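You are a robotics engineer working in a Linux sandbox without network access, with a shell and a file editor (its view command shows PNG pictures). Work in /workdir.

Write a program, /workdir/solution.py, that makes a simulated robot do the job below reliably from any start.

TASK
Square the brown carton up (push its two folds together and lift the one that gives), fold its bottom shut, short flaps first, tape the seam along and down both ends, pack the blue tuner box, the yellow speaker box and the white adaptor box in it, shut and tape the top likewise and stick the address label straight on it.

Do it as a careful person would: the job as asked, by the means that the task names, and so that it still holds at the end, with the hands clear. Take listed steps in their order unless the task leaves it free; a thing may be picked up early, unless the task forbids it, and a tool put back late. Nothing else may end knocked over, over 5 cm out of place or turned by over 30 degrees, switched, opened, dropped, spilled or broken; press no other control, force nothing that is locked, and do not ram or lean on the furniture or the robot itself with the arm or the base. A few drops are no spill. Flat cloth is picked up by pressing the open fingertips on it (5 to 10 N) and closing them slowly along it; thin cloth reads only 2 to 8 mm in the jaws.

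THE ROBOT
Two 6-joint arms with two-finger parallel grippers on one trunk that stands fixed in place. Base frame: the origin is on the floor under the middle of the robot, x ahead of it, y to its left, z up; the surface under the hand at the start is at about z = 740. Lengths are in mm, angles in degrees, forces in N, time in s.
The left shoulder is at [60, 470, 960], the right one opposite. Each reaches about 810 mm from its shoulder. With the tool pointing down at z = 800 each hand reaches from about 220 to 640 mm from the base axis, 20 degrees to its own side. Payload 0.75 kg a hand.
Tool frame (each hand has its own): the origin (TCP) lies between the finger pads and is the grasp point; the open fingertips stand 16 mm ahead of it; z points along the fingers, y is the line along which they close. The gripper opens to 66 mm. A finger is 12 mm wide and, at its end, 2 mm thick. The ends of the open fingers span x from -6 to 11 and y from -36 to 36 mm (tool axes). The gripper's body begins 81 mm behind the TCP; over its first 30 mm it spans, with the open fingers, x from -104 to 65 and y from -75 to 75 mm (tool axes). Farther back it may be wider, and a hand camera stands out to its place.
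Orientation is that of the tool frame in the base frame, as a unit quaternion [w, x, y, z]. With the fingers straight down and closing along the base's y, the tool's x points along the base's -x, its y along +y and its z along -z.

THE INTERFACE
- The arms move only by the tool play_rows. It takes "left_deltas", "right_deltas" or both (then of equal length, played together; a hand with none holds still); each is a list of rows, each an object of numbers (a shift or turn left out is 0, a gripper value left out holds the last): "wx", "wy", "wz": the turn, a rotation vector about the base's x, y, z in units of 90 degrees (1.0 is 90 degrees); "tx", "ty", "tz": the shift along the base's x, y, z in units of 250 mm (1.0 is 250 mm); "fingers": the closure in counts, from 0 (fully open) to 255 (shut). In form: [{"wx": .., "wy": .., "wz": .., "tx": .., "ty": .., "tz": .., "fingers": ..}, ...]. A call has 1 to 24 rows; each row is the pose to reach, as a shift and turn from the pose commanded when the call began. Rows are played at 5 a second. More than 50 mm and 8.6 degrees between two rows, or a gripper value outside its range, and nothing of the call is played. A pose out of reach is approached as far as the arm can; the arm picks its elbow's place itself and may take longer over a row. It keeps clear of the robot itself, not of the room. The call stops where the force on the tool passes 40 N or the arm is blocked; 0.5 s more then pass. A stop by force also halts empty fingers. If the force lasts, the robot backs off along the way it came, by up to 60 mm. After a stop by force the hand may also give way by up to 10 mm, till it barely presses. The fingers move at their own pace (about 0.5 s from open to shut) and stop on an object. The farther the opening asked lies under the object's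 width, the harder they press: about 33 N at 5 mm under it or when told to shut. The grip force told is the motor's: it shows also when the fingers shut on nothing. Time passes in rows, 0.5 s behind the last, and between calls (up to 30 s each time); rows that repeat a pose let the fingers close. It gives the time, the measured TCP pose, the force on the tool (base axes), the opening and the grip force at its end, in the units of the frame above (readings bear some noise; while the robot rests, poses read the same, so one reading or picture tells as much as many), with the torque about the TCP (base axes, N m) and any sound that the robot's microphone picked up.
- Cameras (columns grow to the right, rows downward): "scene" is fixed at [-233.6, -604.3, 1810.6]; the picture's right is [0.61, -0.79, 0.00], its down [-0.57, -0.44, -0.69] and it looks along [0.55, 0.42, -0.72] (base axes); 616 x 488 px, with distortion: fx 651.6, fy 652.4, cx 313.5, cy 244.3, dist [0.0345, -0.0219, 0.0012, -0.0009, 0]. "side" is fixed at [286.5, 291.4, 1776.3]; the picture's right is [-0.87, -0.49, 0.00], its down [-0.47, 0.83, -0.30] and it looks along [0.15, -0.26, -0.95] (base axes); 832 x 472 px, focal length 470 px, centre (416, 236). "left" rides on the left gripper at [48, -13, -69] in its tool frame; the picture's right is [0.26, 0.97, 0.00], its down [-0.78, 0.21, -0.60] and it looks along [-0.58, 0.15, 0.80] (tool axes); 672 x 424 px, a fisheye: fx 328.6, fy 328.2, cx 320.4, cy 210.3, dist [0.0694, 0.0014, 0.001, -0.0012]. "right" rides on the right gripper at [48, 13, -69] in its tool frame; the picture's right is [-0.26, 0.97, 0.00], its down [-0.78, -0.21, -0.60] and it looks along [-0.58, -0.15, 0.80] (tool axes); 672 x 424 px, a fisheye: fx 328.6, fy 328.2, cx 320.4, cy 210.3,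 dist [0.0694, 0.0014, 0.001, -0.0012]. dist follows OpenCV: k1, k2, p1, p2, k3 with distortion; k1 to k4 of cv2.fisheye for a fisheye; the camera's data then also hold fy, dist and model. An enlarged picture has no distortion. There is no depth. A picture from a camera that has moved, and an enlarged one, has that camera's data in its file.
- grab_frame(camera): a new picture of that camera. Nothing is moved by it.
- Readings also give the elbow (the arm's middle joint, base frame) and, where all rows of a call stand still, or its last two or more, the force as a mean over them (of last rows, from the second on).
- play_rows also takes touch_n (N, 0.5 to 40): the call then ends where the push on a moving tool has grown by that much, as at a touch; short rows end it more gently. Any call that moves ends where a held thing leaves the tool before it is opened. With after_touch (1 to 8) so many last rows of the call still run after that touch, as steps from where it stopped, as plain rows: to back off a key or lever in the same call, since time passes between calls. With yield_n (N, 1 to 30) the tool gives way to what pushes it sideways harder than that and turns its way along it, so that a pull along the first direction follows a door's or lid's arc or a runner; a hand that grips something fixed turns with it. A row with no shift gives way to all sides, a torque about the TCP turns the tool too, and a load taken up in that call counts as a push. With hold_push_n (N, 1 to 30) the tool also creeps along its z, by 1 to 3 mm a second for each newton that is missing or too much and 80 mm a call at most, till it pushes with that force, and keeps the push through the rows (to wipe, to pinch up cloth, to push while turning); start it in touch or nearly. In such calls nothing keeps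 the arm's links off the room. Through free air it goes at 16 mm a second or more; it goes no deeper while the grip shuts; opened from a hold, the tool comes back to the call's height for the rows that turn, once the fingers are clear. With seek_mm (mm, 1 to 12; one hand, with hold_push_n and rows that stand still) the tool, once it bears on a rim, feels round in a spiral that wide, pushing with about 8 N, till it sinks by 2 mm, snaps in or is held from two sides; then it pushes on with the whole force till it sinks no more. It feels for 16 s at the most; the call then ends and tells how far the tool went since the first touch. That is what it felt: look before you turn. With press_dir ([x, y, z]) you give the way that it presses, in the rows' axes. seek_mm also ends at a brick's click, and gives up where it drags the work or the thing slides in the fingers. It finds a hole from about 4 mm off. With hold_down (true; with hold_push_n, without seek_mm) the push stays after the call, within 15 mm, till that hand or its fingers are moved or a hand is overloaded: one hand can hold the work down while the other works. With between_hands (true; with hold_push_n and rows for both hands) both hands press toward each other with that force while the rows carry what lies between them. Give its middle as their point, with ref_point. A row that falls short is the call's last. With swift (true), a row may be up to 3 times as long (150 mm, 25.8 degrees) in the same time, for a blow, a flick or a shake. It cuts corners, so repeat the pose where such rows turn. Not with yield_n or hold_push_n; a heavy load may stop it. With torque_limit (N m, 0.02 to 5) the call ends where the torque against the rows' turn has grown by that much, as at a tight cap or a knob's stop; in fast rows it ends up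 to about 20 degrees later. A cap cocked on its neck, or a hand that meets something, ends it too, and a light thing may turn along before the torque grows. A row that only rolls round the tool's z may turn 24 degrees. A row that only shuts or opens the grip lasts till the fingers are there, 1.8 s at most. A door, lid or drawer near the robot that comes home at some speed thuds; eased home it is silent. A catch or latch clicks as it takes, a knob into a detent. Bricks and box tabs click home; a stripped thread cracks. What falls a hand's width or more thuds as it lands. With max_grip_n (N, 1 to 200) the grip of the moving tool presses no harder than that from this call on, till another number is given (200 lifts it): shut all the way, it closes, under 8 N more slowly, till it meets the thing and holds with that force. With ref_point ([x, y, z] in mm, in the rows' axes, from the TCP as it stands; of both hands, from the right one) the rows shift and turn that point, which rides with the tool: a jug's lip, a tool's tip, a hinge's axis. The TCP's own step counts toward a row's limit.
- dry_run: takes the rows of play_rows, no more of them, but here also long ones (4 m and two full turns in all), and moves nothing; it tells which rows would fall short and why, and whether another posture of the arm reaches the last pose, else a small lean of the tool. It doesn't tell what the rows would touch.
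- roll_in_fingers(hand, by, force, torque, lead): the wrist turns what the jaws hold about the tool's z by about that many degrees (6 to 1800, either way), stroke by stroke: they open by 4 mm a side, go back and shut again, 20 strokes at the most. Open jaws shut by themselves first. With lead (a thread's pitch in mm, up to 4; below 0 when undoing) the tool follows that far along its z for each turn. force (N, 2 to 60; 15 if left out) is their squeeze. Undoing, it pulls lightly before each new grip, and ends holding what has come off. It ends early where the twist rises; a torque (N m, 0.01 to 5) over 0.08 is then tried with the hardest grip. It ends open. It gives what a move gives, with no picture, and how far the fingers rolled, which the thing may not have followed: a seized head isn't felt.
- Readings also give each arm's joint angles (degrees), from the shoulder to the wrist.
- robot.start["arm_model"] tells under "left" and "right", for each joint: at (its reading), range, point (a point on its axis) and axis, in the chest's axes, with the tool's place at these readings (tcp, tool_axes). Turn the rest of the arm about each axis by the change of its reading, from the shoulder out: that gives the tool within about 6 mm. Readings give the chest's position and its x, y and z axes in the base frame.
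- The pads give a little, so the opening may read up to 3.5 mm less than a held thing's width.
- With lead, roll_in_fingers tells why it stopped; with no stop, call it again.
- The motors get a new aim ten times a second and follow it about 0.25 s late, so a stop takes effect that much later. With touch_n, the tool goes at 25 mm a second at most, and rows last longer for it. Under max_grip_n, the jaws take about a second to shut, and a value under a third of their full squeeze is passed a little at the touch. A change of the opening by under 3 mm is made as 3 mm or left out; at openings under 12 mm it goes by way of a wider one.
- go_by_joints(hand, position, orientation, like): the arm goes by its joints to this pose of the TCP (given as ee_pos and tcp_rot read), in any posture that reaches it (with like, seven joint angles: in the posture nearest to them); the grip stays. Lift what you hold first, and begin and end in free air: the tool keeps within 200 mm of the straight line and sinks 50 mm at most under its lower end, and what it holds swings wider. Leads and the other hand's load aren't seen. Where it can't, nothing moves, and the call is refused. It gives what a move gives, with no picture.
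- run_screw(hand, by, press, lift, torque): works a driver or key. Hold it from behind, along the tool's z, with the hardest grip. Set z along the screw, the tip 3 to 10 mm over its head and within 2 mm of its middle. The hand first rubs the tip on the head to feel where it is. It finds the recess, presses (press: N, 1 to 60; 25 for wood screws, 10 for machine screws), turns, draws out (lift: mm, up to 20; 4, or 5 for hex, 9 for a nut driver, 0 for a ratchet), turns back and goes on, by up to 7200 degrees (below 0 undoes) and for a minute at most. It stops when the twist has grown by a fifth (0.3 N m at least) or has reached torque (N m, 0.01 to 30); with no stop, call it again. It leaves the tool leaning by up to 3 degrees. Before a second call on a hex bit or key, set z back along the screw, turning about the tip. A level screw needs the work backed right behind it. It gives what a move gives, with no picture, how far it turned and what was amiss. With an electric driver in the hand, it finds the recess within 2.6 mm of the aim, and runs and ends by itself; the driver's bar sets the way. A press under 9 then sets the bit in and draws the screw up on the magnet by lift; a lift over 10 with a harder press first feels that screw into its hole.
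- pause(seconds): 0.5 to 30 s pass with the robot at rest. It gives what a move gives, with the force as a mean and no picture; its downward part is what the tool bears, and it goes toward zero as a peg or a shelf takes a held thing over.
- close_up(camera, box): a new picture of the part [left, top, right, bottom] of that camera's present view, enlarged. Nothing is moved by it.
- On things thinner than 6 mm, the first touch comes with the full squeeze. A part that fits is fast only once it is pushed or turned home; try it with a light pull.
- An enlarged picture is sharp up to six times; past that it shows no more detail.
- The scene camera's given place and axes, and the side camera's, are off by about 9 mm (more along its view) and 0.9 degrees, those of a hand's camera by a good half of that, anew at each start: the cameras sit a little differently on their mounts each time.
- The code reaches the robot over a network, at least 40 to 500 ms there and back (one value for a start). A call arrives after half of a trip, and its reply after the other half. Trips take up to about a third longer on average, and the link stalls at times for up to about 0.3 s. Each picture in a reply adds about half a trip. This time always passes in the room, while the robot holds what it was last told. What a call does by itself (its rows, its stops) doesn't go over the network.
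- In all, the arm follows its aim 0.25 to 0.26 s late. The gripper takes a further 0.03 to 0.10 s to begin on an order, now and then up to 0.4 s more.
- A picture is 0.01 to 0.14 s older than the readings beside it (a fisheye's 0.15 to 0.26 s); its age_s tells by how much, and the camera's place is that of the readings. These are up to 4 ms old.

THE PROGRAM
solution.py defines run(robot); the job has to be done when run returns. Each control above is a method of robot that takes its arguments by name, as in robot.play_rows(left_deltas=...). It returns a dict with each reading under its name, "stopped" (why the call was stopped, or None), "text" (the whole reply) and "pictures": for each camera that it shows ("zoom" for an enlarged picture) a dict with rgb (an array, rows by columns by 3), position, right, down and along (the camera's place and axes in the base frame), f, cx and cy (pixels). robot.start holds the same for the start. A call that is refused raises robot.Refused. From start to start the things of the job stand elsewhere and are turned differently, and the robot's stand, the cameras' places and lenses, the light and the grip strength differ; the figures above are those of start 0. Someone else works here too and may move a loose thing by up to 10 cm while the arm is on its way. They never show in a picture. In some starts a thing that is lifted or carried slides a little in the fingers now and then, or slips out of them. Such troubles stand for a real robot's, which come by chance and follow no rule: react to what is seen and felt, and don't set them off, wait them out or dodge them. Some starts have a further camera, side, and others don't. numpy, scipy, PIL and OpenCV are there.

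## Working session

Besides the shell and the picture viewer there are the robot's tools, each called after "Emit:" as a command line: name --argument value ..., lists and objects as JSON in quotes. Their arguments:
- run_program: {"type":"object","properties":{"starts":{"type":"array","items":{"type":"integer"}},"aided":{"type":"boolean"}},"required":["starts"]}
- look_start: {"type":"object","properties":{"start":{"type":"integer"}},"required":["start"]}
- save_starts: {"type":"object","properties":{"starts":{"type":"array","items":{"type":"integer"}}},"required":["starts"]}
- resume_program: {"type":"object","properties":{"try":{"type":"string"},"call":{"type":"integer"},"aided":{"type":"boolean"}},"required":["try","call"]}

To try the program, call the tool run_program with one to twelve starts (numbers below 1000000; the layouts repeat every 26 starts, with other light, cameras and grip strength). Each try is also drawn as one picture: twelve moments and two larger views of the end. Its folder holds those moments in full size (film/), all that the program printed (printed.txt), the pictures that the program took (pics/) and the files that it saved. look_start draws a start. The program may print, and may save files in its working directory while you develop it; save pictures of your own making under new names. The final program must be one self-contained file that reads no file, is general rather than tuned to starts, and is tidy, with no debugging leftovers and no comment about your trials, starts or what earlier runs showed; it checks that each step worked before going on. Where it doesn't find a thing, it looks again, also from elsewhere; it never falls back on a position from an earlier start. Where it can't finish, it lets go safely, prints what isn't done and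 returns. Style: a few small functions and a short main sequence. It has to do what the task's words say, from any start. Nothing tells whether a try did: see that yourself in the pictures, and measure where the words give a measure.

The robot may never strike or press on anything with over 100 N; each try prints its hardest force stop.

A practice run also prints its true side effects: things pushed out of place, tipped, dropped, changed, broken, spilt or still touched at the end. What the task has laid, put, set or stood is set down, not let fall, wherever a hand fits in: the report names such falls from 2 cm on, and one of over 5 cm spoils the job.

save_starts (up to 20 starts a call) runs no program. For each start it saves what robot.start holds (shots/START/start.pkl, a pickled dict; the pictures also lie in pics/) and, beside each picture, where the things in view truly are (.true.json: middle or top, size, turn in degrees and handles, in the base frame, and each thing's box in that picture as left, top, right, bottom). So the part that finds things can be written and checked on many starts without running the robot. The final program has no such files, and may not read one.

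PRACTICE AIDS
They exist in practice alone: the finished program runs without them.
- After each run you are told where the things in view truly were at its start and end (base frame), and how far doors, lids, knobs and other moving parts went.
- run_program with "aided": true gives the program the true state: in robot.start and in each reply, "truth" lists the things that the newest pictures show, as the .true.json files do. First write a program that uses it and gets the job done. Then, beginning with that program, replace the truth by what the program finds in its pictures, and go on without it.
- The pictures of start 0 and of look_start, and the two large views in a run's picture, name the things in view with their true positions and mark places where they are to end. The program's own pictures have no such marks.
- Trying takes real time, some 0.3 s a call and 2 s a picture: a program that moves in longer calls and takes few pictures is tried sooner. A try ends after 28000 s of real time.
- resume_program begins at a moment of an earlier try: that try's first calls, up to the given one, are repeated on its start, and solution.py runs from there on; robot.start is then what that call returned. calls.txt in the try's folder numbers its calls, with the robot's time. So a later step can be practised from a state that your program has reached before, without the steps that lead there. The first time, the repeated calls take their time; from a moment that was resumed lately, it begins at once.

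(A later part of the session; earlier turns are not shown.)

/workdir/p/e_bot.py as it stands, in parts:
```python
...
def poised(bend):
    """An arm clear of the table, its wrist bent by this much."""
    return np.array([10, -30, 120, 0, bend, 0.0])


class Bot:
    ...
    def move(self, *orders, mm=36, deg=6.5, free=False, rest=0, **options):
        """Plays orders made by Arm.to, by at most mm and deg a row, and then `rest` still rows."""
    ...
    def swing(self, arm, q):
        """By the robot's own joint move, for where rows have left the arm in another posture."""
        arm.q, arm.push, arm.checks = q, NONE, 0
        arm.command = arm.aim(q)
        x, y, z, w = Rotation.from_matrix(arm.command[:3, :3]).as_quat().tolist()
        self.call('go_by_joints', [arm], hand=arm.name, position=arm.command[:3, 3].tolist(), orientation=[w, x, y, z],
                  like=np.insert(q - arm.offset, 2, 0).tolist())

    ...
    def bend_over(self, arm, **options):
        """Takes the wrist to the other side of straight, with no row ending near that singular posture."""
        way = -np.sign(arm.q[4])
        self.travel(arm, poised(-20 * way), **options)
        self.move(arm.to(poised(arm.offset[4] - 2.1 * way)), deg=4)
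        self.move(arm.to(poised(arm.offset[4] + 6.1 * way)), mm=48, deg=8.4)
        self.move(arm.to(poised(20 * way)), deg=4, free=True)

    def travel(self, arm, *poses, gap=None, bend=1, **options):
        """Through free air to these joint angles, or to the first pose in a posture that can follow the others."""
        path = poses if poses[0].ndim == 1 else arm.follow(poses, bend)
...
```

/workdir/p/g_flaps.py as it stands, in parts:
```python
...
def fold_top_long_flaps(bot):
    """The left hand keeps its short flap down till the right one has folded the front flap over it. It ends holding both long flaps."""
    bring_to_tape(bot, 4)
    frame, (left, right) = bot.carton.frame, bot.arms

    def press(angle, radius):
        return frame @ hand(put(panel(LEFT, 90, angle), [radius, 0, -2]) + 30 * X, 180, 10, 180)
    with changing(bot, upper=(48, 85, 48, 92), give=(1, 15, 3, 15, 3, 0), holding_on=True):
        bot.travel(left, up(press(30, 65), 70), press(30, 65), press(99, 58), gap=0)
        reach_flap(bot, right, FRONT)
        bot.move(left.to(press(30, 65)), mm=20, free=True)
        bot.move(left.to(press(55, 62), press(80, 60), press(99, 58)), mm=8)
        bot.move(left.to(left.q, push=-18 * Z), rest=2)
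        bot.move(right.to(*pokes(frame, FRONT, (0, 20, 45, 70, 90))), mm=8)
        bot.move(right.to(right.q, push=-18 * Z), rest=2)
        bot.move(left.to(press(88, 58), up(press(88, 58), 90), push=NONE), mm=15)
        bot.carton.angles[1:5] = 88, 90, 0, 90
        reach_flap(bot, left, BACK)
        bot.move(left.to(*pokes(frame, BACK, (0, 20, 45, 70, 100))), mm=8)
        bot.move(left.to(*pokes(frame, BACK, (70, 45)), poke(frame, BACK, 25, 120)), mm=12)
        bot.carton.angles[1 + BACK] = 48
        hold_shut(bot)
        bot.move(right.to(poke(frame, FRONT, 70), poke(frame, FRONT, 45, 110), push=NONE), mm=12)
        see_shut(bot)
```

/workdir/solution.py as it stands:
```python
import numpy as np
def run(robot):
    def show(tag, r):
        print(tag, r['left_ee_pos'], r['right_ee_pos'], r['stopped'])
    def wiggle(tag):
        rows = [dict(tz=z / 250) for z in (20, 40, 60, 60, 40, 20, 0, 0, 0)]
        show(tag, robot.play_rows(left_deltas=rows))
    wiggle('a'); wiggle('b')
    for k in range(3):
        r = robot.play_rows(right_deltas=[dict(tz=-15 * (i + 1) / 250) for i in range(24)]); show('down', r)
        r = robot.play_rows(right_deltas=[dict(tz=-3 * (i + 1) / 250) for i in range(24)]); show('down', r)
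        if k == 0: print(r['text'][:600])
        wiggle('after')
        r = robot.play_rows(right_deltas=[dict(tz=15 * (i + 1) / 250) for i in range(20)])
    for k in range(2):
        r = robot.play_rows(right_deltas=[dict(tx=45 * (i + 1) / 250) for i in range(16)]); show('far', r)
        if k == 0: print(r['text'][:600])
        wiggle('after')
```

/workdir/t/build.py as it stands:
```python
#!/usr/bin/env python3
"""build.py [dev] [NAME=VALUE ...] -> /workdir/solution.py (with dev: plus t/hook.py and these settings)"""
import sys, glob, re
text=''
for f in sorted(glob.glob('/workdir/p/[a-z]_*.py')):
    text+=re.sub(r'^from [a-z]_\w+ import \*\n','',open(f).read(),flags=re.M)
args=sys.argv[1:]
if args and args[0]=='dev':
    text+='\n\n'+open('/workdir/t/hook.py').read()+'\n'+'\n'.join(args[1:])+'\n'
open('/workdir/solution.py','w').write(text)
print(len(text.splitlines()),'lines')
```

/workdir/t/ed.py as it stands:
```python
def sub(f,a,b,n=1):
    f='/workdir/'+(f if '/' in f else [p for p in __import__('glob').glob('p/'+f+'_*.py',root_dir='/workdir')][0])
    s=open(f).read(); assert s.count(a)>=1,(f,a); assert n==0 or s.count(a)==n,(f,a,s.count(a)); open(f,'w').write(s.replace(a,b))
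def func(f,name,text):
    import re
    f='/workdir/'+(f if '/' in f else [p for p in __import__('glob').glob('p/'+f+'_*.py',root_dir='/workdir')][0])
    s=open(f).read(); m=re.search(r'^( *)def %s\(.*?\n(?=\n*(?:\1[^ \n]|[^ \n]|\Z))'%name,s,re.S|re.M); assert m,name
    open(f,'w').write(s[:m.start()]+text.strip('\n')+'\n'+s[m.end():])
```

```bash
cd /workdir && python3 t/build.py dev TRIES=4 COUNT=3 && (timeout 560 python3 t/fake.py -q > /tmp/fake.txt 2>&1 &) ; tail -5 runs/079_start31/calls.txt | cut -c1-200; grep -n "^== 7" -A8 runs/079_start31/log.txt | cut -c1-220
```

```text
1993 lines
450 979.2 s play_rows
451 980.5 s play_rows
452 980.5 s grab_frame
453 980.6 s grab_frame
454 982.0 s close_up
437:== 7 turn_back from call 409 t 912
438-  #410 t915 turn_back/travel l tip[300 10 944] e[-2 -2 7][0 0 0] gap65.9/0 q[71 19 88 -24 54 56]  
439-  #411 t917 turn_back/withdraw l tip[300 10 941] e[-2 -2 4][0 0 0] gap65.9/0 q[71 19 89 -24 54 56]  
440-  #412 t918 turn_back/withdraw l tip[291 15 965] e[0 -1 5][-1 0 0] gap65.9/0 q[71 16 89 -24 57 56]  
441-  #413 t919 turn_back/withdraw l tip[291 16 1016] e[0 -1 6][-1 0 0] gap65.9/0 q[71 14 81 -22 65 52]  
442-  #414 t921 turn_back/withdraw l tip[291 16 1063] e[0 0 3][-1 0 0] gap65.9/0 q[71 14 73 -21 73 49]  
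443-  #415 t922 turn_back/withdraw r tip[343 -212 1182] e[-2 -2 7][0 -1 0] gap65.9/0 q[31 4 61 21 108 0]  
444-  #416 t924 turn_back/withdraw r tip[347 -218 1198] e[0 1 1][0 0 0] gap65.9/0 q[30 7 53 22 113 1]  
445-  #417 t926 see_carton/travel l tip[355 93 1176] e[2 -2 5][-1 0 1] gap65.9/0 q[44 29 23 21 115 16]  
```

Emit:
resume_program --try "079_start31" --call 409 --aided true

```text
start 31: the program ran to its end; ended at 1061 s after 63 calls; force stops 1, the hardest at 53 N; side effects: none; picture: runs/081_start31/film.png
truly, at the start (base frame, mm): blue tuner box middle [480.0, 423.0, 768.0], turned 4.0 degrees; brown carton inside top [428.0, -32.0, 829.0], turned -101.0 degrees; yellow speaker box middle [482.0, 328.0, 766.0], turned 1.0 degrees; white adaptor box middle [483.0, 228.0, 772.0], turned -2.0 degrees; address label middle [597.0, -410.0, 823.0], turned -90.0 degrees; brown carton left bottom flap middle [390.0, 11.0, 749.0], turned to 0.1 degrees (shut 90.0, open 0.0); brown carton front bottom flap middle [380.0, -23.0, 742.0], turned to 0.1 degrees (shut 90.0, open 0.0); brown carton back bottom flap middle [346.0, -190.0, 753.0], turned to 0.0 degrees (shut 90.0, open 0.0); brown carton right bottom flap middle [343.0, -225.0, 746.0], turned to -0.0 degrees (shut 90.0, open 0.0); brown carton left wall middle [478.0, -7.0, 749.0], turned to 2.0 degrees (shut 90.0, open 0.0); order board middle [482.0, 318.0, 744.0], turned 1.0 degrees; brown carton back wall middle [438.0, -208.0, 753.0], turned to 178.0 degrees (shut 90.0, open 0.0); brown carton right wall middle [432.0, -243.0, 746.0], turned to 2.0 degrees (shut 90.0, open 0.0); brown carton left top flap middle [567.0, -24.0, 749.0], turned to 0.1 degrees (shut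 90.0, open 0.0); brown carton front top flap middle [564.0, -60.0, 743.0], turned to -0.0 degrees (shut 90.0, open 0.0); brown carton back top flap middle [530.0, -226.0, 753.0], turned to -0.1 degrees (shut 90.0, open 0.0)
truly, at the end (base frame, mm): brown carton middle [479.0, -100.0, 795.0], turned -90.0 degrees; blue tuner box middle [480.0, 423.0, 768.0], turned 4.0 degrees; brown carton inside top [393.0, -100.0, 749.0], turned -90.0 degrees; yellow speaker box middle [482.0, 328.0, 766.0], turned 1.0 degrees; white adaptor box middle [483.0, 228.0, 772.0], turned -2.0 degrees; address label middle [597.0, -410.0, 823.0], turned -90.0 degrees; brown carton right top flap middle [392.0, -224.0, 883.0], turned to 1.0 degrees (shut 90.0, open 0.0); brown carton left top flap middle [391.0, 20.0, 883.0], turned to -1.1 degrees (shut 90.0, open 0.0); brown carton back top flap middle [306.0, -106.0, 886.0], turned to 1.3 degrees (shut 90.0, open 0.0); brown carton front top flap middle [478.0, -100.0, 888.0], turned to 0.6 degrees (shut 90.0, open 0.0); brown carton right wall middle [393.0, -225.0, 793.0], turned to 87.8 degrees (shut 90.0, open 0.0); brown carton left wall middle [392.0, 19.0, 793.0], turned to 87.8 degrees (shut 90.0, open 0.0); brown carton back wall middle [306.0, -106.0, 792.0], turned to 92.2 degrees (shut 90.0, open 0.0); brown carton right bottom flap middle [392.0, -182.0, 747.0], turned to 90.6 degrees (shut 90.0, open 0.0); brown carton left bottom flap middle [395.0, -24.0, 747.0], turned to 90.1 degrees (shut 90.0, open 0.0); brown carton back bottom flap middle [350.0, -106.0, 742.0], turned to 89.5 degrees (shut 90.0, open 0.0)
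truly, parts that move: brown carton left bottom flap turns from 90 (shut) to 0 (open) degrees: 0.1 at the start, -0.3 to 163.4 on the way, 90.1 at the end; brown carton front bottom flap turns from 90 (shut) to 0 (open) degrees: 0.1 at the start, -2.5 to 90.4 on the way, 89.3 at the end; brown carton back bottom flap turns from 90 (shut) to 0 (open) degrees: 0 at the start, -9 to 90.4 on the way, 89.5 at the end; brown carton right bottom flap turns from 90 (shut) to 0 (open) degrees: -0 at the start, -0 to 164.6 on the way, 90.6 at the end; brown carton left wall turns from 90 (shut) to 0 (open) degrees: 2 at the start, 2 to 135 on the way, 87.8 at the end; brown carton back wall turns from 90 (shut) to 0 (open) degrees: 178 at the start, 45 to 178 on the way, 92.2 at the end; brown carton right wall turns from 90 (shut) to 0 (open) degrees: 2 at the start, 2 to 135 on the way, 87.8 at the end; brown carton left top flap turns from 90 (shut) to 0 (open) degrees: 0.1 at the start, -1.5 to 0.1 on the way, -1.1 at the end
```

```bash
cd /workdir && cut -c1-260 runs/081_start31/log.txt | head -40; cat /tmp/fake.txt | tail -30; python3 dev/mont.py 081_start31 film/ -c 4 -s .5
```

```text
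RESUMED /workdir/runs/079_start31 7 off 0.00
== 7 turn_back from call 409 t 0
  #410 t916 turn_back/travel l tip[306 7 932] e[-1 -2 5][-1 0 0] gap65.9/0 q[70 21 89 -25 52 57]  
  #411 t919 turn_back/travel r tip[474 -146 1155] e[-2 0 2][0 0 0] gap0.0/20 q[24 24 44 35 93 -75]  
  #412 t922 turn_back/travel r tip[586 -121 935] e[4 0 7][0 -1 0] gap0.0/20 q[20 57 30 45 84 -122]  
  #413 t924 turn_back l tip[311 7 882] e[0 -1 4][0 -1 0] gap65.9/0 q[69 25 92 -28 45 60]  
  #413 t924 turn_back r tip[577 -120 872] e[-2 0 -5][0 1 0] gap0.0/20 q[20 57 43 46 76 -129]  
  #414 t926 turn_back l tip[329 0 880] e[1 1 3][0 0 0] gap65.9/0 q[67 27 88 -26 46 56] P[5 -3 0]  
  #414 t926 turn_back r tip[558 -106 879] e[-3 5 1][0 -1 1] gap0.0/20 q[22 52 51 46 72 -131] P[-5 3 0]  
  #415 t930 turn_back l tip[442 68 882] e[-4 -4 5][-1 0 -1] gap65.9/0 q[38 32 80 28 54 -67] P[0 -6 0]  
  #415 t930 turn_back r tip[442 -179 876] e[-3 5 -1][0 0 1] gap0.0/20 q[17 25 108 70 56 -121] P[0 6 0]  
  #416 t932 turn_back l tip[442 49 882] e[-3 -4 5][-1 0 -1] gap65.9/0 q[40 34 77 27 54 -64] P[0 -6 0]  
  #416 t932 turn_back r tip[442 -197 877] e[-3 6 0][0 0 1] gap0.0/19 q[14 24 109 69 58 -123] P[0 6 0]  
  #417 t934 turn_back l tip[445 76 972] e[0 0 5][0 0 0] gap65.9/0 q[37 26 71 25 67 -60]  
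  #417 t934 turn_back r tip[445 -224 968] e[0 1 0][0 0 0] gap0.0/20 q[10 14 105 61 66 -109]  
  #418 t937 see_carton/travel l tip[355 94 1173] e[2 0 2][0 0 0] gap65.9/0 q[43 28 26 21 114 15]  
  #419 t941 see_carton/travel r tip[356 -237 1174] e[0 -1 0][0 0 0] gap65.9/0 q[26 4 62 22 108 -5]  
FIND #421 see/see_carton carton at [481 -74 877] yaw 1.6 moved [35 1 0][0 0 2] [88 87 88 88 88 0] found 0.88 0.25 cpu 1.4 | true-est [-6 -11 -1] rot [ 0.   0.1 -1. ] res 1 wall [88] b:89 95 90 95 t:0 -1 - 1
PEEK #422  true-est [-6 -11 -1] rot [ 0.   0.1 -1. ] res 1 wall [88] b:89 95 90 95 t:0 -1 - 1
== 8 lay_down from call 423 t 944
  #424 t948 bend_over/travel l tip[459 397 1179] e[0 -2 3][0 0 0] gap65.9/0 q[10 -30 119 0 20 0]  
  #425 t949 travel/bend_over l tip[471 397 1238] e[0 -1 3][0 0 0] gap65.9/0 q[10 -30 120 2 4 -3]  
  #426 t950 travel/bend_over l tip[471 399 1268] e[0 1 2][0 0 0] gap65.9/0 q[10 -30 120 2 -4 -3]  
  #427 t952 travel/bend_over l tip[458 402 1328] e[-1 2 4][0 -1 0] gap65.9/0 q[10 -30 120 0 -20 0]  
  #428 t956 quarter_turn/travel l tip[511 68 943] e[-1 -1 1][0 0 0] gap65.9/0 q[23 44 85 -74 -72 48]  
  #429 t961 quarter_turn/travel r tip[517 -216 942] e[-3 0 0][0 0 0] gap0.0/19 q[5 36 91 82 80 -126]  
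  #430 t963 lay_down/quarter_turn l tip[511 65 872] e[-1 -1 0][0 0 0] gap65.9/0 q[23 54 83 -72 -73 41]  
  #430 t963 lay_down/quarter_turn r tip[520 -213 874] e[0 1 1][0 0 0] gap0.0/18 q[5 45 89 84 79 -134]  
  #431 t965 lay_down/quarter_turn l tip[506 46 875] e[-6 -5 2][0 0 -1] gap65.9/0 q[25 54 81 -71 -73 42] P[0 -14 0]  
  #431 t965 lay_down/quarter_turn r tip[520 -196 874] e[1 2 1][0 0 0] gap0.0/19 q[8 45 89 86 77 -134] P[0 14 0]  
  #432 t970 lay_down/quarter_turn l tip[400 23 896] e[-6 -4 -1][0 0 -1] gap65.9/0 q[34 41 105 -60 -71 23] P[0 -14 0]  
  #432 t970 lay_down/quarter_turn r tip[414 -219 896] e[1 3 -1][0 0 0] gap0.0/19 q[6 29 118 87 77 -146] P[0 14 0]  
  #433 t976 lay_down/quarter_turn l tip[402 24 875] e[-5 -3 -2][1 1 -1] gap65.9/0 q[34 44 104 -59 -72 -63] P[0 -14 0]  
  #433 t976 lay_down/quarter_turn r tip[413 -219 879] e[-1 3 1][0 0 0] gap0.0/19 q[6 32 117 87 77 -149] P[0 14 0]  
  #434 t977 lay_down/quarter_turn l tip[401 24 861] e[-5 -3 -2][1 1 -1] gap65.9/0 q[34 46 104 -59 -73 -64] P[0 -14 0]  
  #434 t977 lay_down/quarter_turn r tip[412 -219 865] e[-1 3 1][0 0 1] gap0.0/18 q[6 34 117 87 77 -151] P[0 14 0]  
  #435 t979 lay_down/quarter_turn l tip[406 42 868] e[0 0 4][0 0 0] gap65.9/0 q[32 45 106 -60 -75 -65]  
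  #435 t979 lay_down/quarter_turn r tip[416 -237 865] e[2 0 1][0 0 0] gap0.0/19 q[3 34 117 86 79 -151]  
  #436 t980 lay_down/quarter_turn l tip[407 45 938] e[1 0 4][0 0 0] gap65.9/0 q[31 34 109 -63 -71 -58]  
  #436 t980 lay_down/quarter_turn r tip[414 -241 934] e[0 -1 0][0 0 0] gap0.0/19 q[3 23 118 83 80 -140]  
 0 lane -98.0 calls 432 t 1305 cpu 10
 1 lane 40.0 calls 419 t 1255 cpu 10
 2 lane 45.0 calls 426 t 1275 cpu 11
 3 lane -42.0 calls 429 t 1279 cpu 11
 4 lane -45.0 calls 429 t 1289 cpu 10
 5 lane -94.0 calls 428 t 1282 cpu 10
 6 lane 45.0 calls 427 t 1282 cpu 10
 7 lane -33.0 calls 428 t 1276 cpu 10
 8 lane 61.0 calls 427 t 1284 cpu 9
 9 lane 58.0 calls 427 t 1281 cpu 9
10 lane 117.0 calls 432 t 1299 cpu 11
11 lane 51.0 calls 429 t 1287 cpu 11
12 lane 2.0 calls 416 t 1245 cpu 10
13 lane -25.0 calls 428 t 1275 cpu 10
14 lane 1.0 calls 416 t 1249 cpu 9
15 lane -108.0 calls 431 t 1298 cpu 10
16 lane -83.0 calls 430 t 1293 cpu 10
17 lane -118.0 calls 429 t 1289 cpu 10
18 lane 47.0 calls 427 t 1283 cpu 10
19 lane 105.0 calls 431 t 1298 cpu 10
20 lane 52.0 calls 428 t 1286 cpu 11
21 lane -52.0 calls 430 t 1282 cpu 10
22 lane -38.0 calls 428 t 1276 cpu 10
23 lane 4.0 calls 416 t 1249 cpu 10
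24 lane -10.0 calls 414 t 1252 cpu 10
25 lane -10.0 calls 414 t 1252 cpu 10
/workdir/runs/081_start31 12 (1280, 600)
```

View /tmp/m.png

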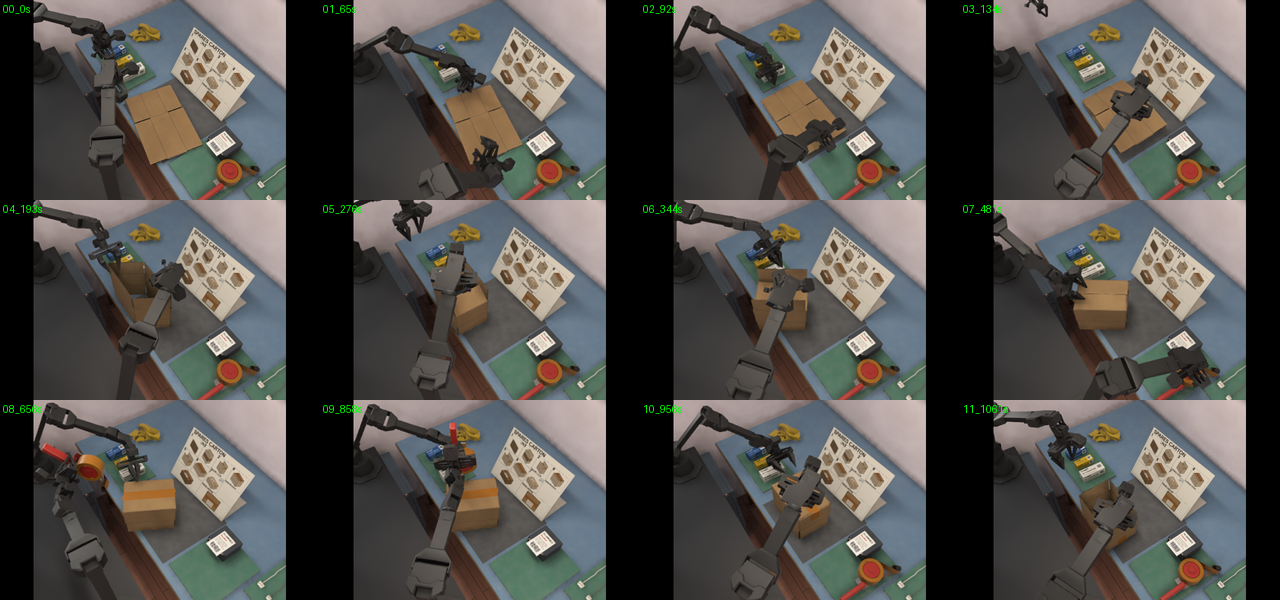

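```bash
cd /workdir && grep -n "STOP\|RETRY\|FIND\|^==" runs/081_start31/log.txt | cut -c1-330; grep -n "STOP" runs/079_start31/log.txt | cut -c1-330; grep -n "FIND" runs/079_start31/log.txt | tail -8 | cut -c1-300; for r in runs/07[389]_*; do grep -A12 "^== 7" $r/log.txt | grep "FIND" | head -1 | cut -c1-170; done
```

```text
2:== 7 turn_back from call 409 t 0
18:FIND #421 see/see_carton carton at [481 -74 877] yaw 1.6 moved [35 1 0][0 0 2] [88 87 88 88 88 0] found 0.88 0.25 cpu 1.4 | true-est [-6 -11 -1] rot [ 0.   0.1 -1. ] res 1 wall [88] b:89 95 90 95 t:0 -1 - 1
20:== 8 lay_down from call 423 t 944
47:FIND #444 see/see_carton carton at [403 -95 829] yaw 2.0 moved [-2 2 0][0 0 0] [87 88 88 88 88 1] found 0.94 0.64 cpu 1.3 | true-est [-7 -10 0] rot [-0.1 -0.  -0.8] res 1 wall [88] b:89 93 90 93 t:- -1 2 1
49:== 9 set_upright from call 446 t 1000
79:FIND #470 see/see_carton carton at [398 -94 797] yaw 1.0 moved [-7 2 1][0 0 -1] [88 87 88 88 88 2] found 0.95 0.69 cpu 1.5 | true-est [-5 -9 -3] rot [ 0.  -0.7 -1. ] res 1 wall [88] b:- 90 90 91 t:1 -1 1 1
152:  #121 t290 crease/grip l tip[409 114 895] e[-3 -6 1][-1 0 0] gap12.8/5 q[49 25 84 -10 62 53]  STOP stopped in row 2 (left hand): the held thing left the tool; the commanded pose is now the measured one
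153:  #121 t290 crease/grip r tip[411 -118 896] e[-1 5 2][1 0 0] gap10.6/5 q[49 25 85 -10 62 53]  STOP stopped in row 2 (left hand): the held thing left the tool; the commanded pose is now the measured one
154:  #122 t291 crease/grip l tip[409 114 896] e[0 0 1][0 0 0] gap12.8/4 q[49 25 84 -10 63 53]  STOP stopped in row 1 (left hand): the held thing left the tool; the commanded pose is now the measured one
155:  #122 t291 crease/grip r tip[411 -118 896] e[0 1 0][0 0 0] gap10.9/3 q[49 25 85 -10 62 53]  STOP stopped in row 1 (left hand): the held thing left the tool; the commanded pose is now the measured one
156:  #123 t293 crease/grip l tip[411 114 898] e[1 0 2][0 0 0] gap11.2/4 q[49 25 84 -10 62 53]  STOP stopped in row 4 (right hand): the held thing left the tool; the commanded pose is now the measured one
157:  #123 t293 crease/grip r tip[413 -118 897] e[1 0 2][0 0 0] gap12.2/6 q[49 25 84 -10 62 54]  STOP stopped in row 4 (right hand): the held thing left the tool; the commanded pose is now the measured one
242:  #207 t478 run_tape/lay_gun r tip[504 -544 785] e[8 -2 29][0 -2 0] gap21.8/24 q[-10 31 96 0 51 169]  STOP stopped in row 14 (right hand): the force on the tool passed its limit at 53 N (the readings are from after the stop); the commanded pose is now the measured one
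353:FIND #320 run_tape/take_gun tape gun at [510 -525 777] yaw 0.8 moved [-23 -1 0][0 0 0] [] found 0.78 cpu 0.1 | true-est [-16 -13 0] yaw -0.8 tilt 0
356:FIND #323 take_gun/confirm tape gun at [528 -526 777] yaw 0.9 moved [18 -1 0][0 0 0] [] found 0.70 cpu 0.1 | true-est [-34 -12 0] yaw -0.9 tilt 0
359:FIND #326 take_gun/confirm tape gun at [510 -525 777] yaw 0.9 moved [-17 1 0][0 0 0] [] found 0.76 cpu 0.2 | true-est [-16 -13 0] yaw -0.9 tilt 0
435:FIND #407 see/see_carton carton at [445 -56 877] yaw 64.6 moved [12 -7 0][0 0 2] [88 88 88 88 88 0] found 0.84 0.71 cpu 1.3 | true-est [-5 -10 -1] rot [ 0.   0.  -0.6] res 0 wall [88] b:89 95 90 95 t:0 -1 0 -
447:FIND #420 see/see_carton carton at [445 -57 877] yaw 64.7 moved [0 18 0][0 0 65] [88 88 88 87 88 0] found 0.20 0.83 cpu 1.4 | true-est [-5 -9 -1] rot [ 0.   0.  -0.8] res 1 wall [88] b:89 95 90 95 t:0 -1 0 -
458:FIND #431 see/see_carton carton at [445 -57 877] yaw 64.7 moved [0 19 0][0 0 65] [88 87 88 86 88 0] found 0.10 0.86 cpu 1.4 | true-est [-4 -10 -1] rot [ 0.   0.  -0.8] res 1 wall [88] b:89 95 90 95 t:0 -1 0 -
469:FIND #442 see/see_carton carton at [445 -57 877] yaw 64.7 moved [0 18 0][0 0 65] [88 86 88 86 88 0] found 0.15 0.86 cpu 1.3 | true-est [-4 -10 -1] rot [ 0.   0.  -0.8] res 0 wall [88] b:89 95 90 95 t:0 -1 0 -
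480:FIND #453 see/see_carton carton at [445 -56 877] yaw 64.5 moved [0 19 0][0 0 65] [88 86 88 86 88 0] found 0.19 0.84 cpu 1.3 | true-est [-5 -10 -1] rot [ 0.   0.  -0.6] res 1 wall [88] b:89 95 90 95 t:0 -1 0 -
FIND #420 see/see_carton carton at [445 -57 877] yaw 64.7 moved [0 18 0][0 0 65] [88 88 88 87 88 0] found 0.20 0.83 cpu 1.4 | true-est [-5 -9 -1] rot [ 0.   0.  -0.8] res
```

```bash
cd /workdir && grep -B6 -A3 "STOP.*force" runs/079_start26/log.txt | cut -c1-250; grep -h "fold_top_long_flaps r.*P\[0 0 -18\]" runs/07[389]_*/log.txt | cut -c1-140 | awk 'NR%1==0' | head -30
```

```text
  #431 t950 reach_flap/travel r tip[337 -129 968] e[-2 1 0][0 0 0] gap0.0/22 q[35 4 110 44 54 95]  
  #432 t951 fold_top_long_flaps/reach_flap r tip[342 -122 912] e[-1 2 0][0 0 0] gap0.0/22 q[35 11 113 50 47 86]  
  #433 t953 fold_top_long_flaps l tip[344 40 893] e[1 -1 -4][-1 0 0] gap0.0/22 q[52 32 73 10 72 106]  
  #434 t956 fold_top_long_flaps l tip[368 25 835] e[2 -1 3][-1 0 0] gap0.0/21 q[51 41 69 11 67 104]  
  #435 t957 fold_top_long_flaps l tip[368 26 833] e[3 0 0][-1 0 0] gap0.0/22 q[51 41 69 11 67 104] P[0 0 -18]  
  #436 t961 fold_top_long_flaps r tip[390 -54 854] e[2 2 8][1 0 0] gap0.0/22 q[39 29 97 54 43 85]  
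  #437 t962 fold_top_long_flaps r tip[387 -56 844] e[-1 0 -1][0 0 0] gap0.0/22 q[39 30 97 54 42 85] P[0 0 -18]  STOP stopped in row 3 (right hand): the force on the tool passed its limit at 40 N (the readings are from after the stop); the commanded p
  #438 t963 fold_top_long_flaps/withdraw l tip[371 23 835] e[5 -4 2][-2 0 0] gap0.0/22 q[51 41 68 11 67 104]  
  #439 t964 fold_top_long_flaps/withdraw l tip[377 18 882] e[8 -11 25][-4 -2 0] gap0.0/22 q[51 38 65 11 71 104]  
  #440 t966 fold_top_long_flaps/withdraw l tip[378 20 934] e[9 -10 26][-4 -2 0] gap0.0/22 q[51 36 59 11 79 106]  
  #419 t1006 fold_top_long_flaps r tip[386 -55 844] e[-1 1 -1][0 0 0] gap0.0 q[39 30 98 54 42 85] P[0 0 -18]  
  #487 t1143 fold_top_long_flaps r tip[388 -55 846] e[0 1 0][0 0 0] gap0.0 q[39 29 98 54 42 86] P[0 0 -18]  
  #435 t1019 fold_top_long_flaps r tip[383 -55 845] e[0 1 -1][0 0 0] gap0.0 q[39 29 99 55 41 85] P[0 0 -18]  
  #434 t1066 fold_top_long_flaps r tip[386 -55 845] e[-1 1 0][0 0 0] gap0.0 q[39 29 98 54 42 85] P[0 0 -18]  
  #455 t1029 fold_top_long_flaps r tip[386 -55 843] e[-1 1 -2][0 1 -1] gap0.0 q[39 29 98 55 42 86] P[0 0 -18]  
  #451 t995 fold_top_long_flaps r tip[387 -54 846] e[1 2 0][0 0 -1] gap0.0 q[39 29 98 54 41 85] P[0 0 -18]  
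  #438 t1137 fold_top_long_flaps r tip[385 -55 845] e[0 1 -1][0 0 0] gap0.0 q[39 29 98 54 42 85] P[0 0 -18]  
  #435 t1073 fold_top_long_flaps r tip[389 -54 845] e[0 1 0][0 0 -1] gap0.0 q[39 30 97 54 42 86] P[0 0 -18]  
  #437 t1032 fold_top_long_flaps r tip[379 -30 845] e[-1 1 -1][0 0 0] gap0.0 q[41 32 93 52 44 87] P[0 0 -18]  
  #450 t1012 fold_top_long_flaps r tip[388 -36 844] e[-1 1 -1][0 0 -1] gap0.0/26 q[41 32 94 53 42 88] P[0 0 -18]  
  #422 t1106 fold_top_long_flaps r tip[388 -55 845] e[0 1 -1][0 0 -1] gap0.0/25 q[39 29 98 54 42 85] P[0 0 -18]  
  #450 t1030 fold_top_long_flaps r tip[387 -55 844] e[-1 0 -1][0 0 0] gap0.0/24 q[39 30 97 53 42 86] P[0 0 -18]  
  #416 t1081 fold_top_long_flaps r tip[388 -54 844] e[0 2 -1][0 0 0] gap0.0/23 q[39 30 97 54 42 85] P[0 0 -18]  
  #443 t1128 fold_top_long_flaps r tip[389 -56 847] e[0 1 1][1 0 0] gap0.0/26 q[39 30 98 54 42 84] P[0 0 -18]  
  #440 t1069 fold_top_long_flaps r tip[390 -54 844] e[0 0 -1][0 0 -1] gap0.0/26 q[39 30 97 54 42 86] P[0 0 -18]  
  #436 t1109 fold_top_long_flaps r tip[385 -52 845] e[0 0 -1][0 0 -1] gap0.0/26 q[39 30 98 54 42 86] P[0 0 -18]  
  #440 t1005 fold_top_long_flaps r tip[388 -54 843] e[-1 1 -2][0 0 0] gap0.0/20 q[39 30 97 54 42 86] P[0 0 -18]  
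  #437 t962 fold_top_long_flaps r tip[387 -56 844] e[-1 0 -1][0 0 0] gap0.0/22 q[39 30 97 54 42 85] P[0 0 -18]  STOP stopped in row 3 (right
  #460 t1010 fold_top_long_flaps r tip[387 -54 844] e[-1 0 -1][0 0 -1] gap0.0/22 q[39 30 97 54 42 85] P[0 0 -18]  
  #447 t1082 fold_top_long_flaps r tip[379 -26 844] e[-1 1 -1][0 0 -1] gap0.0/26 q[42 32 93 52 43 89] P[0 0 -18]  
  #451 t1046 fold_top_long_flaps r tip[385 -14 844] e[1 1 -1][0 0 0] gap0.0/25 q[43 34 90 51 42 92] P[0 0 -18]  
  #435 t1029 fold_top_long_flaps r tip[387 -56 844] e[0 0 -1][0 0 -1] gap0.0/26 q[39 29 98 54 42 85] P[0 0 -18]  
  #425 t1032 fold_top_long_flaps r tip[387 -55 845] e[1 1 -1][0 0 -1] gap0.0/26 q[39 29 98 54 41 85] P[0 0 -18]  
  #407 t1066 fold_top_long_flaps r tip[385 -55 844] e[1 1 -1][0 0 0] gap0.0/26 q[39 29 99 54 41 85] P[0 0 -18]  
  #411 t919 fold_top_long_flaps r tip[390 -54 845] e[1 1 0][0 0 0] gap0.0/19 q[39 30 97 54 42 86] P[0 0 -18]  
```

```bash
cd /workdir && grep -B8 -A22 "STOP.*out of reach" runs/079_start49/log.txt | cut -c1-250
```

```text
  #297 t732 set_upright/quarter_turn l tip[373 112 822] e[0 -3 0][0 -1 0] gap65.9/1 q[25 40 120 -68 -70 18] P[0 -14 0]  
  #297 t732 set_upright/quarter_turn r tip[372 -132 822] e[-5 4 1][0 0 1] gap0.0/26 q[22 41 119 104 72 -160] P[0 14 0]  
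  #298 t734 set_upright/quarter_turn l tip[371 129 822] e[-1 -1 0][0 0 0] gap65.5/0 q[23 40 122 -71 -71 18]  
  #298 t734 set_upright/quarter_turn r tip[378 -149 822] e[0 1 1][0 0 0] gap0.0/26 q[19 40 120 102 73 -161]  
  #299 t735 set_upright/quarter_turn l tip[371 132 892] e[-1 -1 1][0 0 0] gap65.5/0 q[22 27 125 -75 -69 28]  
  #299 t735 set_upright/quarter_turn r tip[378 -153 893] e[0 1 2][0 0 0] gap0.0/26 q[18 28 123 99 72 -150]  
  #300 t740 bend_over/travel l tip[460 399 1324] e[1 -1 0][0 0 0] gap65.5/0 q[10 -30 120 -1 -20 1]  
  #301 t742 travel/bend_over l tip[470 396 1266] e[-2 -1 5][0 -1 0] gap65.5/0 q[10 -30 120 9 -3 -9]  
  #302 t743 travel/bend_over l tip[471 397 1259] e[-1 -1 27][-1 -7 0] gap65.5/0 q[10 -30 120 9 -1 -9]  STOP left hand out of reach, approached as far as the arm can: row 1 (row 1: the arm can't take that pose from this posture; short by 21.0 mm and 6
FIND #302 see/see_carton carton at [405 -10 795] yaw 1.2 moved [0 0 0][0 0 0] [88 88 88 89 88 1] found  cpu 0.1 |  wall [] b:- - - - t:- - - -
RETRY set_upright again: left hand out of reach, approached as far as the arm can: row 1 (row 1: the arm can't take that pose from this posture; short by 21.0 mm and 6.0 degrees)
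PEEK #303  true-est [-5 1 -3] rot [ 0.  -0.  -0.2] res 0 wall [88] b:90 - 90 92 t:1 - 1 1
== 10 pack from call 304 t 744
  #305 t746 bend_over/travel l tip[458 401 1326] e[-2 2 3][0 0 0] gap65.5/0 q[10 -30 120 -1 -19 1]  
  #306 t748 travel/bend_over l tip[470 398 1264] e[-2 1 3][0 0 0] gap65.5/0 q[10 -30 120 2 -3 -2]  
  #307 t749 travel/bend_over l tip[470 399 1234] e[-1 2 5][0 -1 0] gap65.5/0 q[10 -30 120 1 5 -1]  
  #308 t751 travel/bend_over l tip[459 402 1179] e[-1 3 3][0 -1 0] gap65.5/0 q[10 -30 120 -1 20 1]  
  #309 t755 see_carton/travel l tip[306 157 1102] e[-4 3 8][-1 -1 0] gap65.5/0 q[46 1 79 11 90 -11]  
  #310 t759 see_carton/travel r tip[281 -138 1069] e[2 0 0][1 0 0] gap65.5/0 q[32 0 99 49 82 -72]  
  #311 t763 see_carton/travel r tip[315 -171 1099] e[1 0 3][0 0 0] gap65.5/0 q[44 1 79 11 91 -12]  
FIND #313 pack/see_carton carton at [400 -10 793] yaw 1.0 moved [-5 0 0][0 0 0] [92 0 0 4 2 90] found 0.97 cpu 0.8 | true-est [-1 1 0] rot [-0.   0.   0.4] res 1 wall [88] b:- 91 90 92 t:1 -1 1 1
  #314 t767 pack_box/travel l tip[519 329 976] e[-3 1 9][0 0 0] gap65.5/0 q[17 27 64 1 92 1]  
FIND #315 pack/pack_box blue tuner box at [588 327 768] yaw 83.5 moved [1 -2 0][0 0 0] [] found 0.89 cpu 0.1 | true-est [-3 4 0] yaw 0.5 tilt 0
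  #316 t772 take_box/travel l tip[586 325 836] e[-1 -1 2][0 0 0] gap65.5/0 q[25 52 50 -24 86 112]  
  #317 t773 pack_box/take_box l tip[588 338 807] e[-1 0 0][0 0 0] gap65.5/0 q[24 53 54 -25 81 113]  
FIND #318 take_box/confirm blue tuner box at [587 326 768] yaw 83.4 moved [0 -1 0][0 0 0] [] found 1.00 cpu 0.0 | true-est [-2 5 0] yaw 0.6 tilt 0
  #319 t776 pack_box/take_box l tip[591 354 772] e[0 -1 2][0 0 0] gap65.5/0 q[22 55 57 -25 76 113]  
  #320 t778 take_box/grip l tip[589 355 770] e[-1 -1 0][0 0 0] gap48.4/20 q[22 56 57 -25 76 113]  
  #321 t780 take_box/grip l tip[589 355 770] e[-1 -1 0][0 0 0] gap48.4/20 q[22 56 57 -25 76 113]  
  #322 t782 pack_box/take_box l tip[590 355 835] e[-1 0 0][0 0 0] gap48.4/19 q[22 50 55 -25 83 110]  
  #323 t788 pack_box/travel l tip[354 547 1152] e[-2 0 -1][0 1 0] gap48.4/20 q[2 -25 100 -24 84 109]  
```

```bash
cd /workdir && python3 - <<'E'
import sys
sys.path.insert(0,'/workdir/t')
from ed import *
sub('g',"push=-18 * Z","push=-15 * Z",2)
sub('e',"""        self.move(arm.to(poised(arm.offset[4] - 2.1 * way)), deg=4)
        self.move(arm.to(poised(arm.offset[4] + 6.1 * way)), mm=48, deg=8.4)
""","""        try:
            self.move(arm.to(poised(arm.offset[4] - 2.1 * way)), deg=4)
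            self.move(arm.to(poised(arm.offset[4] + 6.1 * way)), mm=48, deg=8.4)
        except Trouble:
            self.swing(arm, poised(20 * way))
""")
E
cat t/log.sh; python3 t/build.py dev TRIES=4
```

```text
#!/bin/bash
# log.sh RUN [pattern] [width] [from step]: the key lines of each start's log
for d in /workdir/runs/$1*; do echo "=== $(basename $d)"; sed -n "/^== ${4:-0} /,\$p;" $d/log.txt | grep -E "${2:-FIND|FAILED|STOP|DONE|RETRY}" | grep -v take_stock | sed -e 's/ cpu [0-9.]*//' -e 's/see_carton carton at/C/' -e 's/ rot \[[^]]*\] res [0-9]*//' -e 's/^FIND //' -e 's/ t:.*//' -e 's/; the commanded.*//' -e 's/ q\[[^]]*\]//' -e 's/fold_//g' -e 's/true-est/te/' -e 's/moved/mv/' -e 's/found/f/' -e 's/^  //' | cut -c1-${3:-170}; done
1995 lines
```

Emit:
run_program --starts '[52,53,54,55,56,57,58,59,60,61,62,63]' --aided true

```text
start 52: the program ran to its end; ended at 1401 s after 567 calls; force stops 0; side effects: none; picture: runs/082_start52/film.png
truly, at the start (base frame, mm): brown carton middle [432.0, -25.0, 742.0], turned -88.0 degrees; blue tuner box middle [438.0, 407.0, 768.0], turned 5.0 degrees; brown carton inside top [387.0, -26.0, 829.0], turned -88.0 degrees; yellow speaker box middle [440.0, 312.0, 766.0], turned 1.0 degrees; white adaptor box middle [442.0, 212.0, 772.0], turned -2.0 degrees; address label middle [521.0, -403.0, 823.0], turned -89.0 degrees; order board middle [440.0, 302.0, 744.0], turned 1.0 degrees; brown carton front bottom flap middle [338.0, -28.0, 742.0], turned to -0.0 degrees (shut 90.0, open 0.0); brown carton left bottom flap middle [341.0, 8.0, 749.0], turned to 0.1 degrees (shut 90.0, open 0.0); brown carton back bottom flap middle [343.0, -197.0, 752.0], turned to 0.1 degrees (shut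 90.0, open 0.0); brown carton right bottom flap middle [348.0, -232.0, 745.0], turned to -0.1 degrees (shut 90.0, open 0.0); brown carton left wall middle [431.0, 11.0, 749.0], turned to 2.0 degrees (shut 90.0, open 0.0); brown carton back wall middle [437.0, -194.0, 752.0], turned to 178.0 degrees (shut 90.0, open 0.0); brown carton right wall middle [438.0, -230.0, 745.0], turned to 2.0 degrees (shut 90.0, open 0.0); brown carton left top flap middle [521.0, 13.0, 749.0], turned to 0.1 degrees (shut 90.0, open 0.0); brown carton front top flap middle [526.0, -22.0, 742.0], turned to -0.0 degrees (shut 90.0, open 0.0)
truly, at the end (base frame, mm): brown carton middle [446.0, 48.0, 792.0], turned -32.0 degrees; blue tuner box middle [355.0, 1.0, 767.0], turned 57.0 degrees; brown carton inside top [400.0, -26.0, 748.0], turned -32.0 degrees; yellow speaker box middle [346.0, 6.0, 805.0], turned 53.0 degrees; white adaptor box middle [410.0, -33.0, 767.0], turned 61.0 degrees; address label middle [371.0, -67.0, 845.0], turned 60.0 degrees; brown carton left top flap middle [337.0, 15.0, 839.0], turned to 89.9 degrees (shut 90.0, open 0.0); brown carton front top flap middle [423.0, 11.0, 843.0], turned to 90.2 degrees (shut 90.0, open 0.0); brown carton back top flap middle [383.0, -67.0, 843.0], turned to 90.2 degrees (shut 90.0, open 0.0); brown carton left wall middle [299.0, 36.0, 792.0], turned to 87.8 degrees (shut 90.0, open 0.0); brown carton back wall middle [360.0, -103.0, 792.0], turned to 92.2 degrees (shut 90.0, open 0.0); brown carton right top flap middle [469.0, -70.0, 839.0], turned to 90.8 degrees (shut 90.0, open 0.0); brown carton left bottom flap middle [337.0, 15.0, 745.0], turned to 89.7 degrees (shut 90.0, open 0.0)
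truly, parts that move: brown carton front bottom flap turns from 90 (shut) to 0 (open) degrees: -0 at the start, -2.7 to 90.4 on the way, 90 at the end; brown carton left bottom flap turns from 90 (shut) to 0 (open) degrees: 0.1 at the start, 0 to 167 on the way, 89.7 at the end; brown carton back bottom flap turns from 90 (shut) to 0 (open) degrees: 0.1 at the start, -10 to 90.4 on the way, 90 at the end; brown carton right bottom flap turns from 90 (shut) to 0 (open) degrees: -0.1 at the start, -0.1 to 164.8 on the way, 91.3 at the end; brown carton left wall turns from 90 (shut) to 0 (open) degrees: 2 at the start, 2 to 135 on the way, 87.8 at the end; brown carton back wall turns from 90 (shut) to 0 (open) degrees: 178 at the start, 45 to 178 on the way, 92.2 at the end; brown carton right wall turns from 90 (shut) to 0 (open) degrees: 2 at the start, 2 to 135 on the way, 87.8 at the end; brown carton left top flap turns from 90 (shut) to 0 (open) degrees: 0.1 at the start, -1.2 to 100.3 on the way, 89.9 at the end

start 53: the program ran to its end; ended at 1556 s after 598 calls; force stops 0; side effects: none; picture: runs/082_start53/film.png
truly, at the start (base frame, mm): blue tuner box middle [572.0, 380.0, 768.0], turned -86.0 degrees; brown carton inside top [422.0, 125.0, 829.0], turned -90.0 degrees; yellow speaker box middle [477.0, 380.0, 766.0], turned -90.0 degrees; white adaptor box middle [377.0, 380.0, 772.0], turned -93.0 degrees; address label middle [537.0, -265.0, 823.0], turned -90.0 degrees; brown carton back bottom flap middle [373.0, -45.0, 752.0], turned to 0.1 degrees (shut 90.0, open 0.0); order board middle [467.0, 380.0, 744.0], turned -90.0 degrees; brown carton back wall middle [467.0, -45.0, 752.0], turned to 178.0 degrees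 (shut 90.0, open 0.0); brown carton front bottom flap middle [373.0, 125.0, 742.0], turned to -0.0 degrees (shut 90.0, open 0.0); brown carton left bottom flap middle [377.0, 160.0, 749.0], turned to 0.1 degrees (shut 90.0, open 0.0); brown carton left wall middle [467.0, 160.0, 749.0], turned to 2.0 degrees (shut 90.0, open 0.0); brown carton back top flap middle [561.0, -45.0, 752.0], turned to 0.1 degrees (shut 90.0, open 0.0); brown carton left top flap middle [557.0, 160.0, 749.0], turned to 0.1 degrees (shut 90.0, open 0.0); brown carton front top flap middle [561.0, 125.0, 742.0], turned to -0.0 degrees (shut 90.0, open 0.0); label feeder middle [563.0, -265.0, 785.0], turned -90.0 degrees; packing board middle [467.0, -320.0, 744.0], turned -90.0 degrees
truly, at the end (base frame, mm): brown carton middle [446.0, 40.0, 792.0], turned -34.0 degrees; blue tuner box middle [354.0, -7.0, 767.0], turned 52.0 degrees; brown carton inside top [398.0, -32.0, 748.0], turned -34.0 degrees; yellow speaker box middle [348.0, 0.0, 805.0], turned -124.0 degrees; white adaptor box middle [413.0, -41.0, 770.0], turned -124.0 degrees; address label middle [371.0, -69.0, 845.0], turned 57.0 degrees; brown carton left top flap middle [336.0, 11.0, 839.0], turned to 89.9 degrees (shut 90.0, open 0.0); brown carton front top flap middle [422.0, 4.0, 843.0], turned to 90.2 degrees (shut 90.0, open 0.0); brown carton back top flap middle [379.0, -72.0, 843.0], turned to 90.2 degrees (shut 90.0, open 0.0); brown carton left wall middle [299.0, 33.0, 792.0], turned to 87.7 degrees (shut 90.0, open 0.0); brown carton back wall middle [355.0, -108.0, 792.0], turned to 92.3 degrees (shut 90.0, open 0.0); brown carton right top flap middle [465.0, -79.0, 834.0], turned to 97.3 degrees (shut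 90.0, open 0.0); brown carton left bottom flap middle [336.0, 11.0, 745.0], turned to 89.7 degrees (shut 90.0, open 0.0)
truly, parts that move: brown carton back bottom flap turns from 90 (shut) to 0 (open) degrees: 0.1 at the start, -10.2 to 90.4 on the way, 90 at the end; brown carton back wall turns from 90 (shut) to 0 (open) degrees: 178 at the start, 45 to 178 on the way, 92.3 at the end; brown carton front bottom flap turns from 90 (shut) to 0 (open) degrees: -0 at the start, -2.6 to 90.4 on the way, 90 at the end; brown carton left bottom flap turns from 90 (shut) to 0 (open) degrees: 0.1 at the start, 0.1 to 165.5 on the way, 89.7 at the end; brown carton left wall turns from 90 (shut) to 0 (open) degrees: 2 at the start, 2 to 135 on the way, 87.7 at the end; brown carton back top flap turns from 90 (shut) to 0 (open) degrees: 0.1 at the start, -2.1 to 90.4 on the way, 90.2 at the end; brown carton left top flap turns from 90 (shut) to 0 (open) degrees: 0.1 at the start, -1.2 to 100.6 on the way, 89.9 at the end; brown carton front top flap turns from 90 (shut) to 0 (open) degrees: -0 at the start, -1.7 to 90.3 on the way, 90.2 at the end

start 54: the program ran to its end; ended at 1353 s after 584 calls; force stops 0; side effects: none; picture: runs/082_start54/film.png
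truly, at the start (base frame, mm): brown carton middle [410.0, 59.0, 743.0], turned -84.0 degrees; blue tuner box middle [584.0, 369.0, 768.0], turned -91.0 degrees; brown carton inside top [366.0, 56.0, 830.0], turned -84.0 degrees; yellow speaker box middle [490.0, 377.0, 766.0], turned -94.0 degrees; white adaptor box middle [390.0, 385.0, 772.0], turned -98.0 degrees; address label middle [589.0, -297.0, 823.0], turned -106.0 degrees; brown carton back bottom flap middle [333.0, -119.0, 756.0], turned to 0.0 degrees (shut 90.0, open 0.0); brown carton back wall middle [427.0, -110.0, 755.0], turned to 178.0 degrees (shut 90.0, open 0.0); brown carton right bottom flap middle [340.0, -154.0, 749.0], turned to -0.0 degrees (shut 90.0, open 0.0); brown carton front bottom flap middle [317.0, 50.0, 744.0], turned to -0.0 degrees (shut 90.0, open 0.0); brown carton left bottom flap middle [317.0, 86.0, 750.0], turned to 0.0 degrees (shut 90.0, open 0.0); brown carton back top flap middle [520.0, -101.0, 755.0], turned to 0.0 degrees (shut 90.0, open 0.0); brown carton left wall middle [407.0, 94.0, 750.0], turned to 2.0 degrees (shut 90.0, open 0.0); brown carton front top flap middle [504.0, 68.0, 743.0], turned to 0.2 degrees (shut 90.0, open 0.0); brown carton left top flap middle [496.0, 103.0, 749.0], turned to 0.1 degrees (shut 90.0, open 0.0); order board middle [480.0, 377.0, 744.0], turned -95.0 degrees
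truly, at the end (base frame, mm): brown carton middle [443.0, 69.0, 792.0], turned -29.0 degrees; blue tuner box middle [331.0, 37.0, 767.0], turned -107.0 degrees; brown carton inside top [400.0, -7.0, 748.0], turned -29.0 degrees; yellow speaker box middle [324.0, 40.0, 805.0], turned -110.0 degrees; white adaptor box middle [405.0, -2.0, 767.0], turned -110.0 degrees; address label middle [376.0, -45.0, 845.0], turned 61.0 degrees; brown carton left top flap middle [335.0, 31.0, 839.0], turned to 89.9 degrees (shut 90.0, open 0.0); brown carton front top flap middle [421.0, 31.0, 843.0], turned to 90.2 degrees (shut 90.0, open 0.0); brown carton back top flap middle [384.0, -48.0, 843.0], turned to 90.2 degrees (shut 90.0, open 0.0); brown carton left wall middle [297.0, 51.0, 792.0], turned to 87.7 degrees (shut 90.0, open 0.0); brown carton back wall middle [363.0, -86.0, 792.0], turned to 92.3 degrees (shut 90.0, open 0.0); brown carton right top flap middle [471.0, -49.0, 839.0], turned to 90.1 degrees (shut 90.0, open 0.0); brown carton left bottom flap middle [335.0, 31.0, 745.0], turned to 89.7 degrees (shut 90.0, open 0.0)
truly, parts that move: brown carton back bottom flap turns from 90 (shut) to 0 (open) degrees: 0 at the start, -8.9 to 90.3 on the way, 90 at the end; brown carton back wall turns from 90 (shut) to 0 (open) degrees: 178 at the start, 45 to 178 on the way, 92.3 at the end; brown carton right bottom flap turns from 90 (shut) to 0 (open) degrees: -0 at the start, -0 to 164 on the way, 89.7 at the end; brown carton front bottom flap turns from 90 (shut) to 0 (open) degrees: -0 at the start, -2.6 to 90.3 on the way, 90 at the end; brown carton left bottom flap turns from 90 (shut) to 0 (open) degrees: 0 at the start, 0 to 162 on the way, 89.7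 at the end; brown carton back top flap turns from 90 (shut) to 0 (open) degrees: 0 at the start, -1.4 to 90.3 on the way, 90.2 at the end; brown carton left wall turns from 90 (shut) to 0 (open) degrees: 2 at the start, 2 to 135 on the way, 87.7 at the end; brown carton front top flap turns from 90 (shut) to 0 (open) degrees: 0.2 at the start, -1.2 to 90.3 on the way, 90.2 at the end

start 55: the program ran to its end; ended at 1248 s after 570 calls; force stops 0; side effects: none; picture: runs/082_start55/film.png
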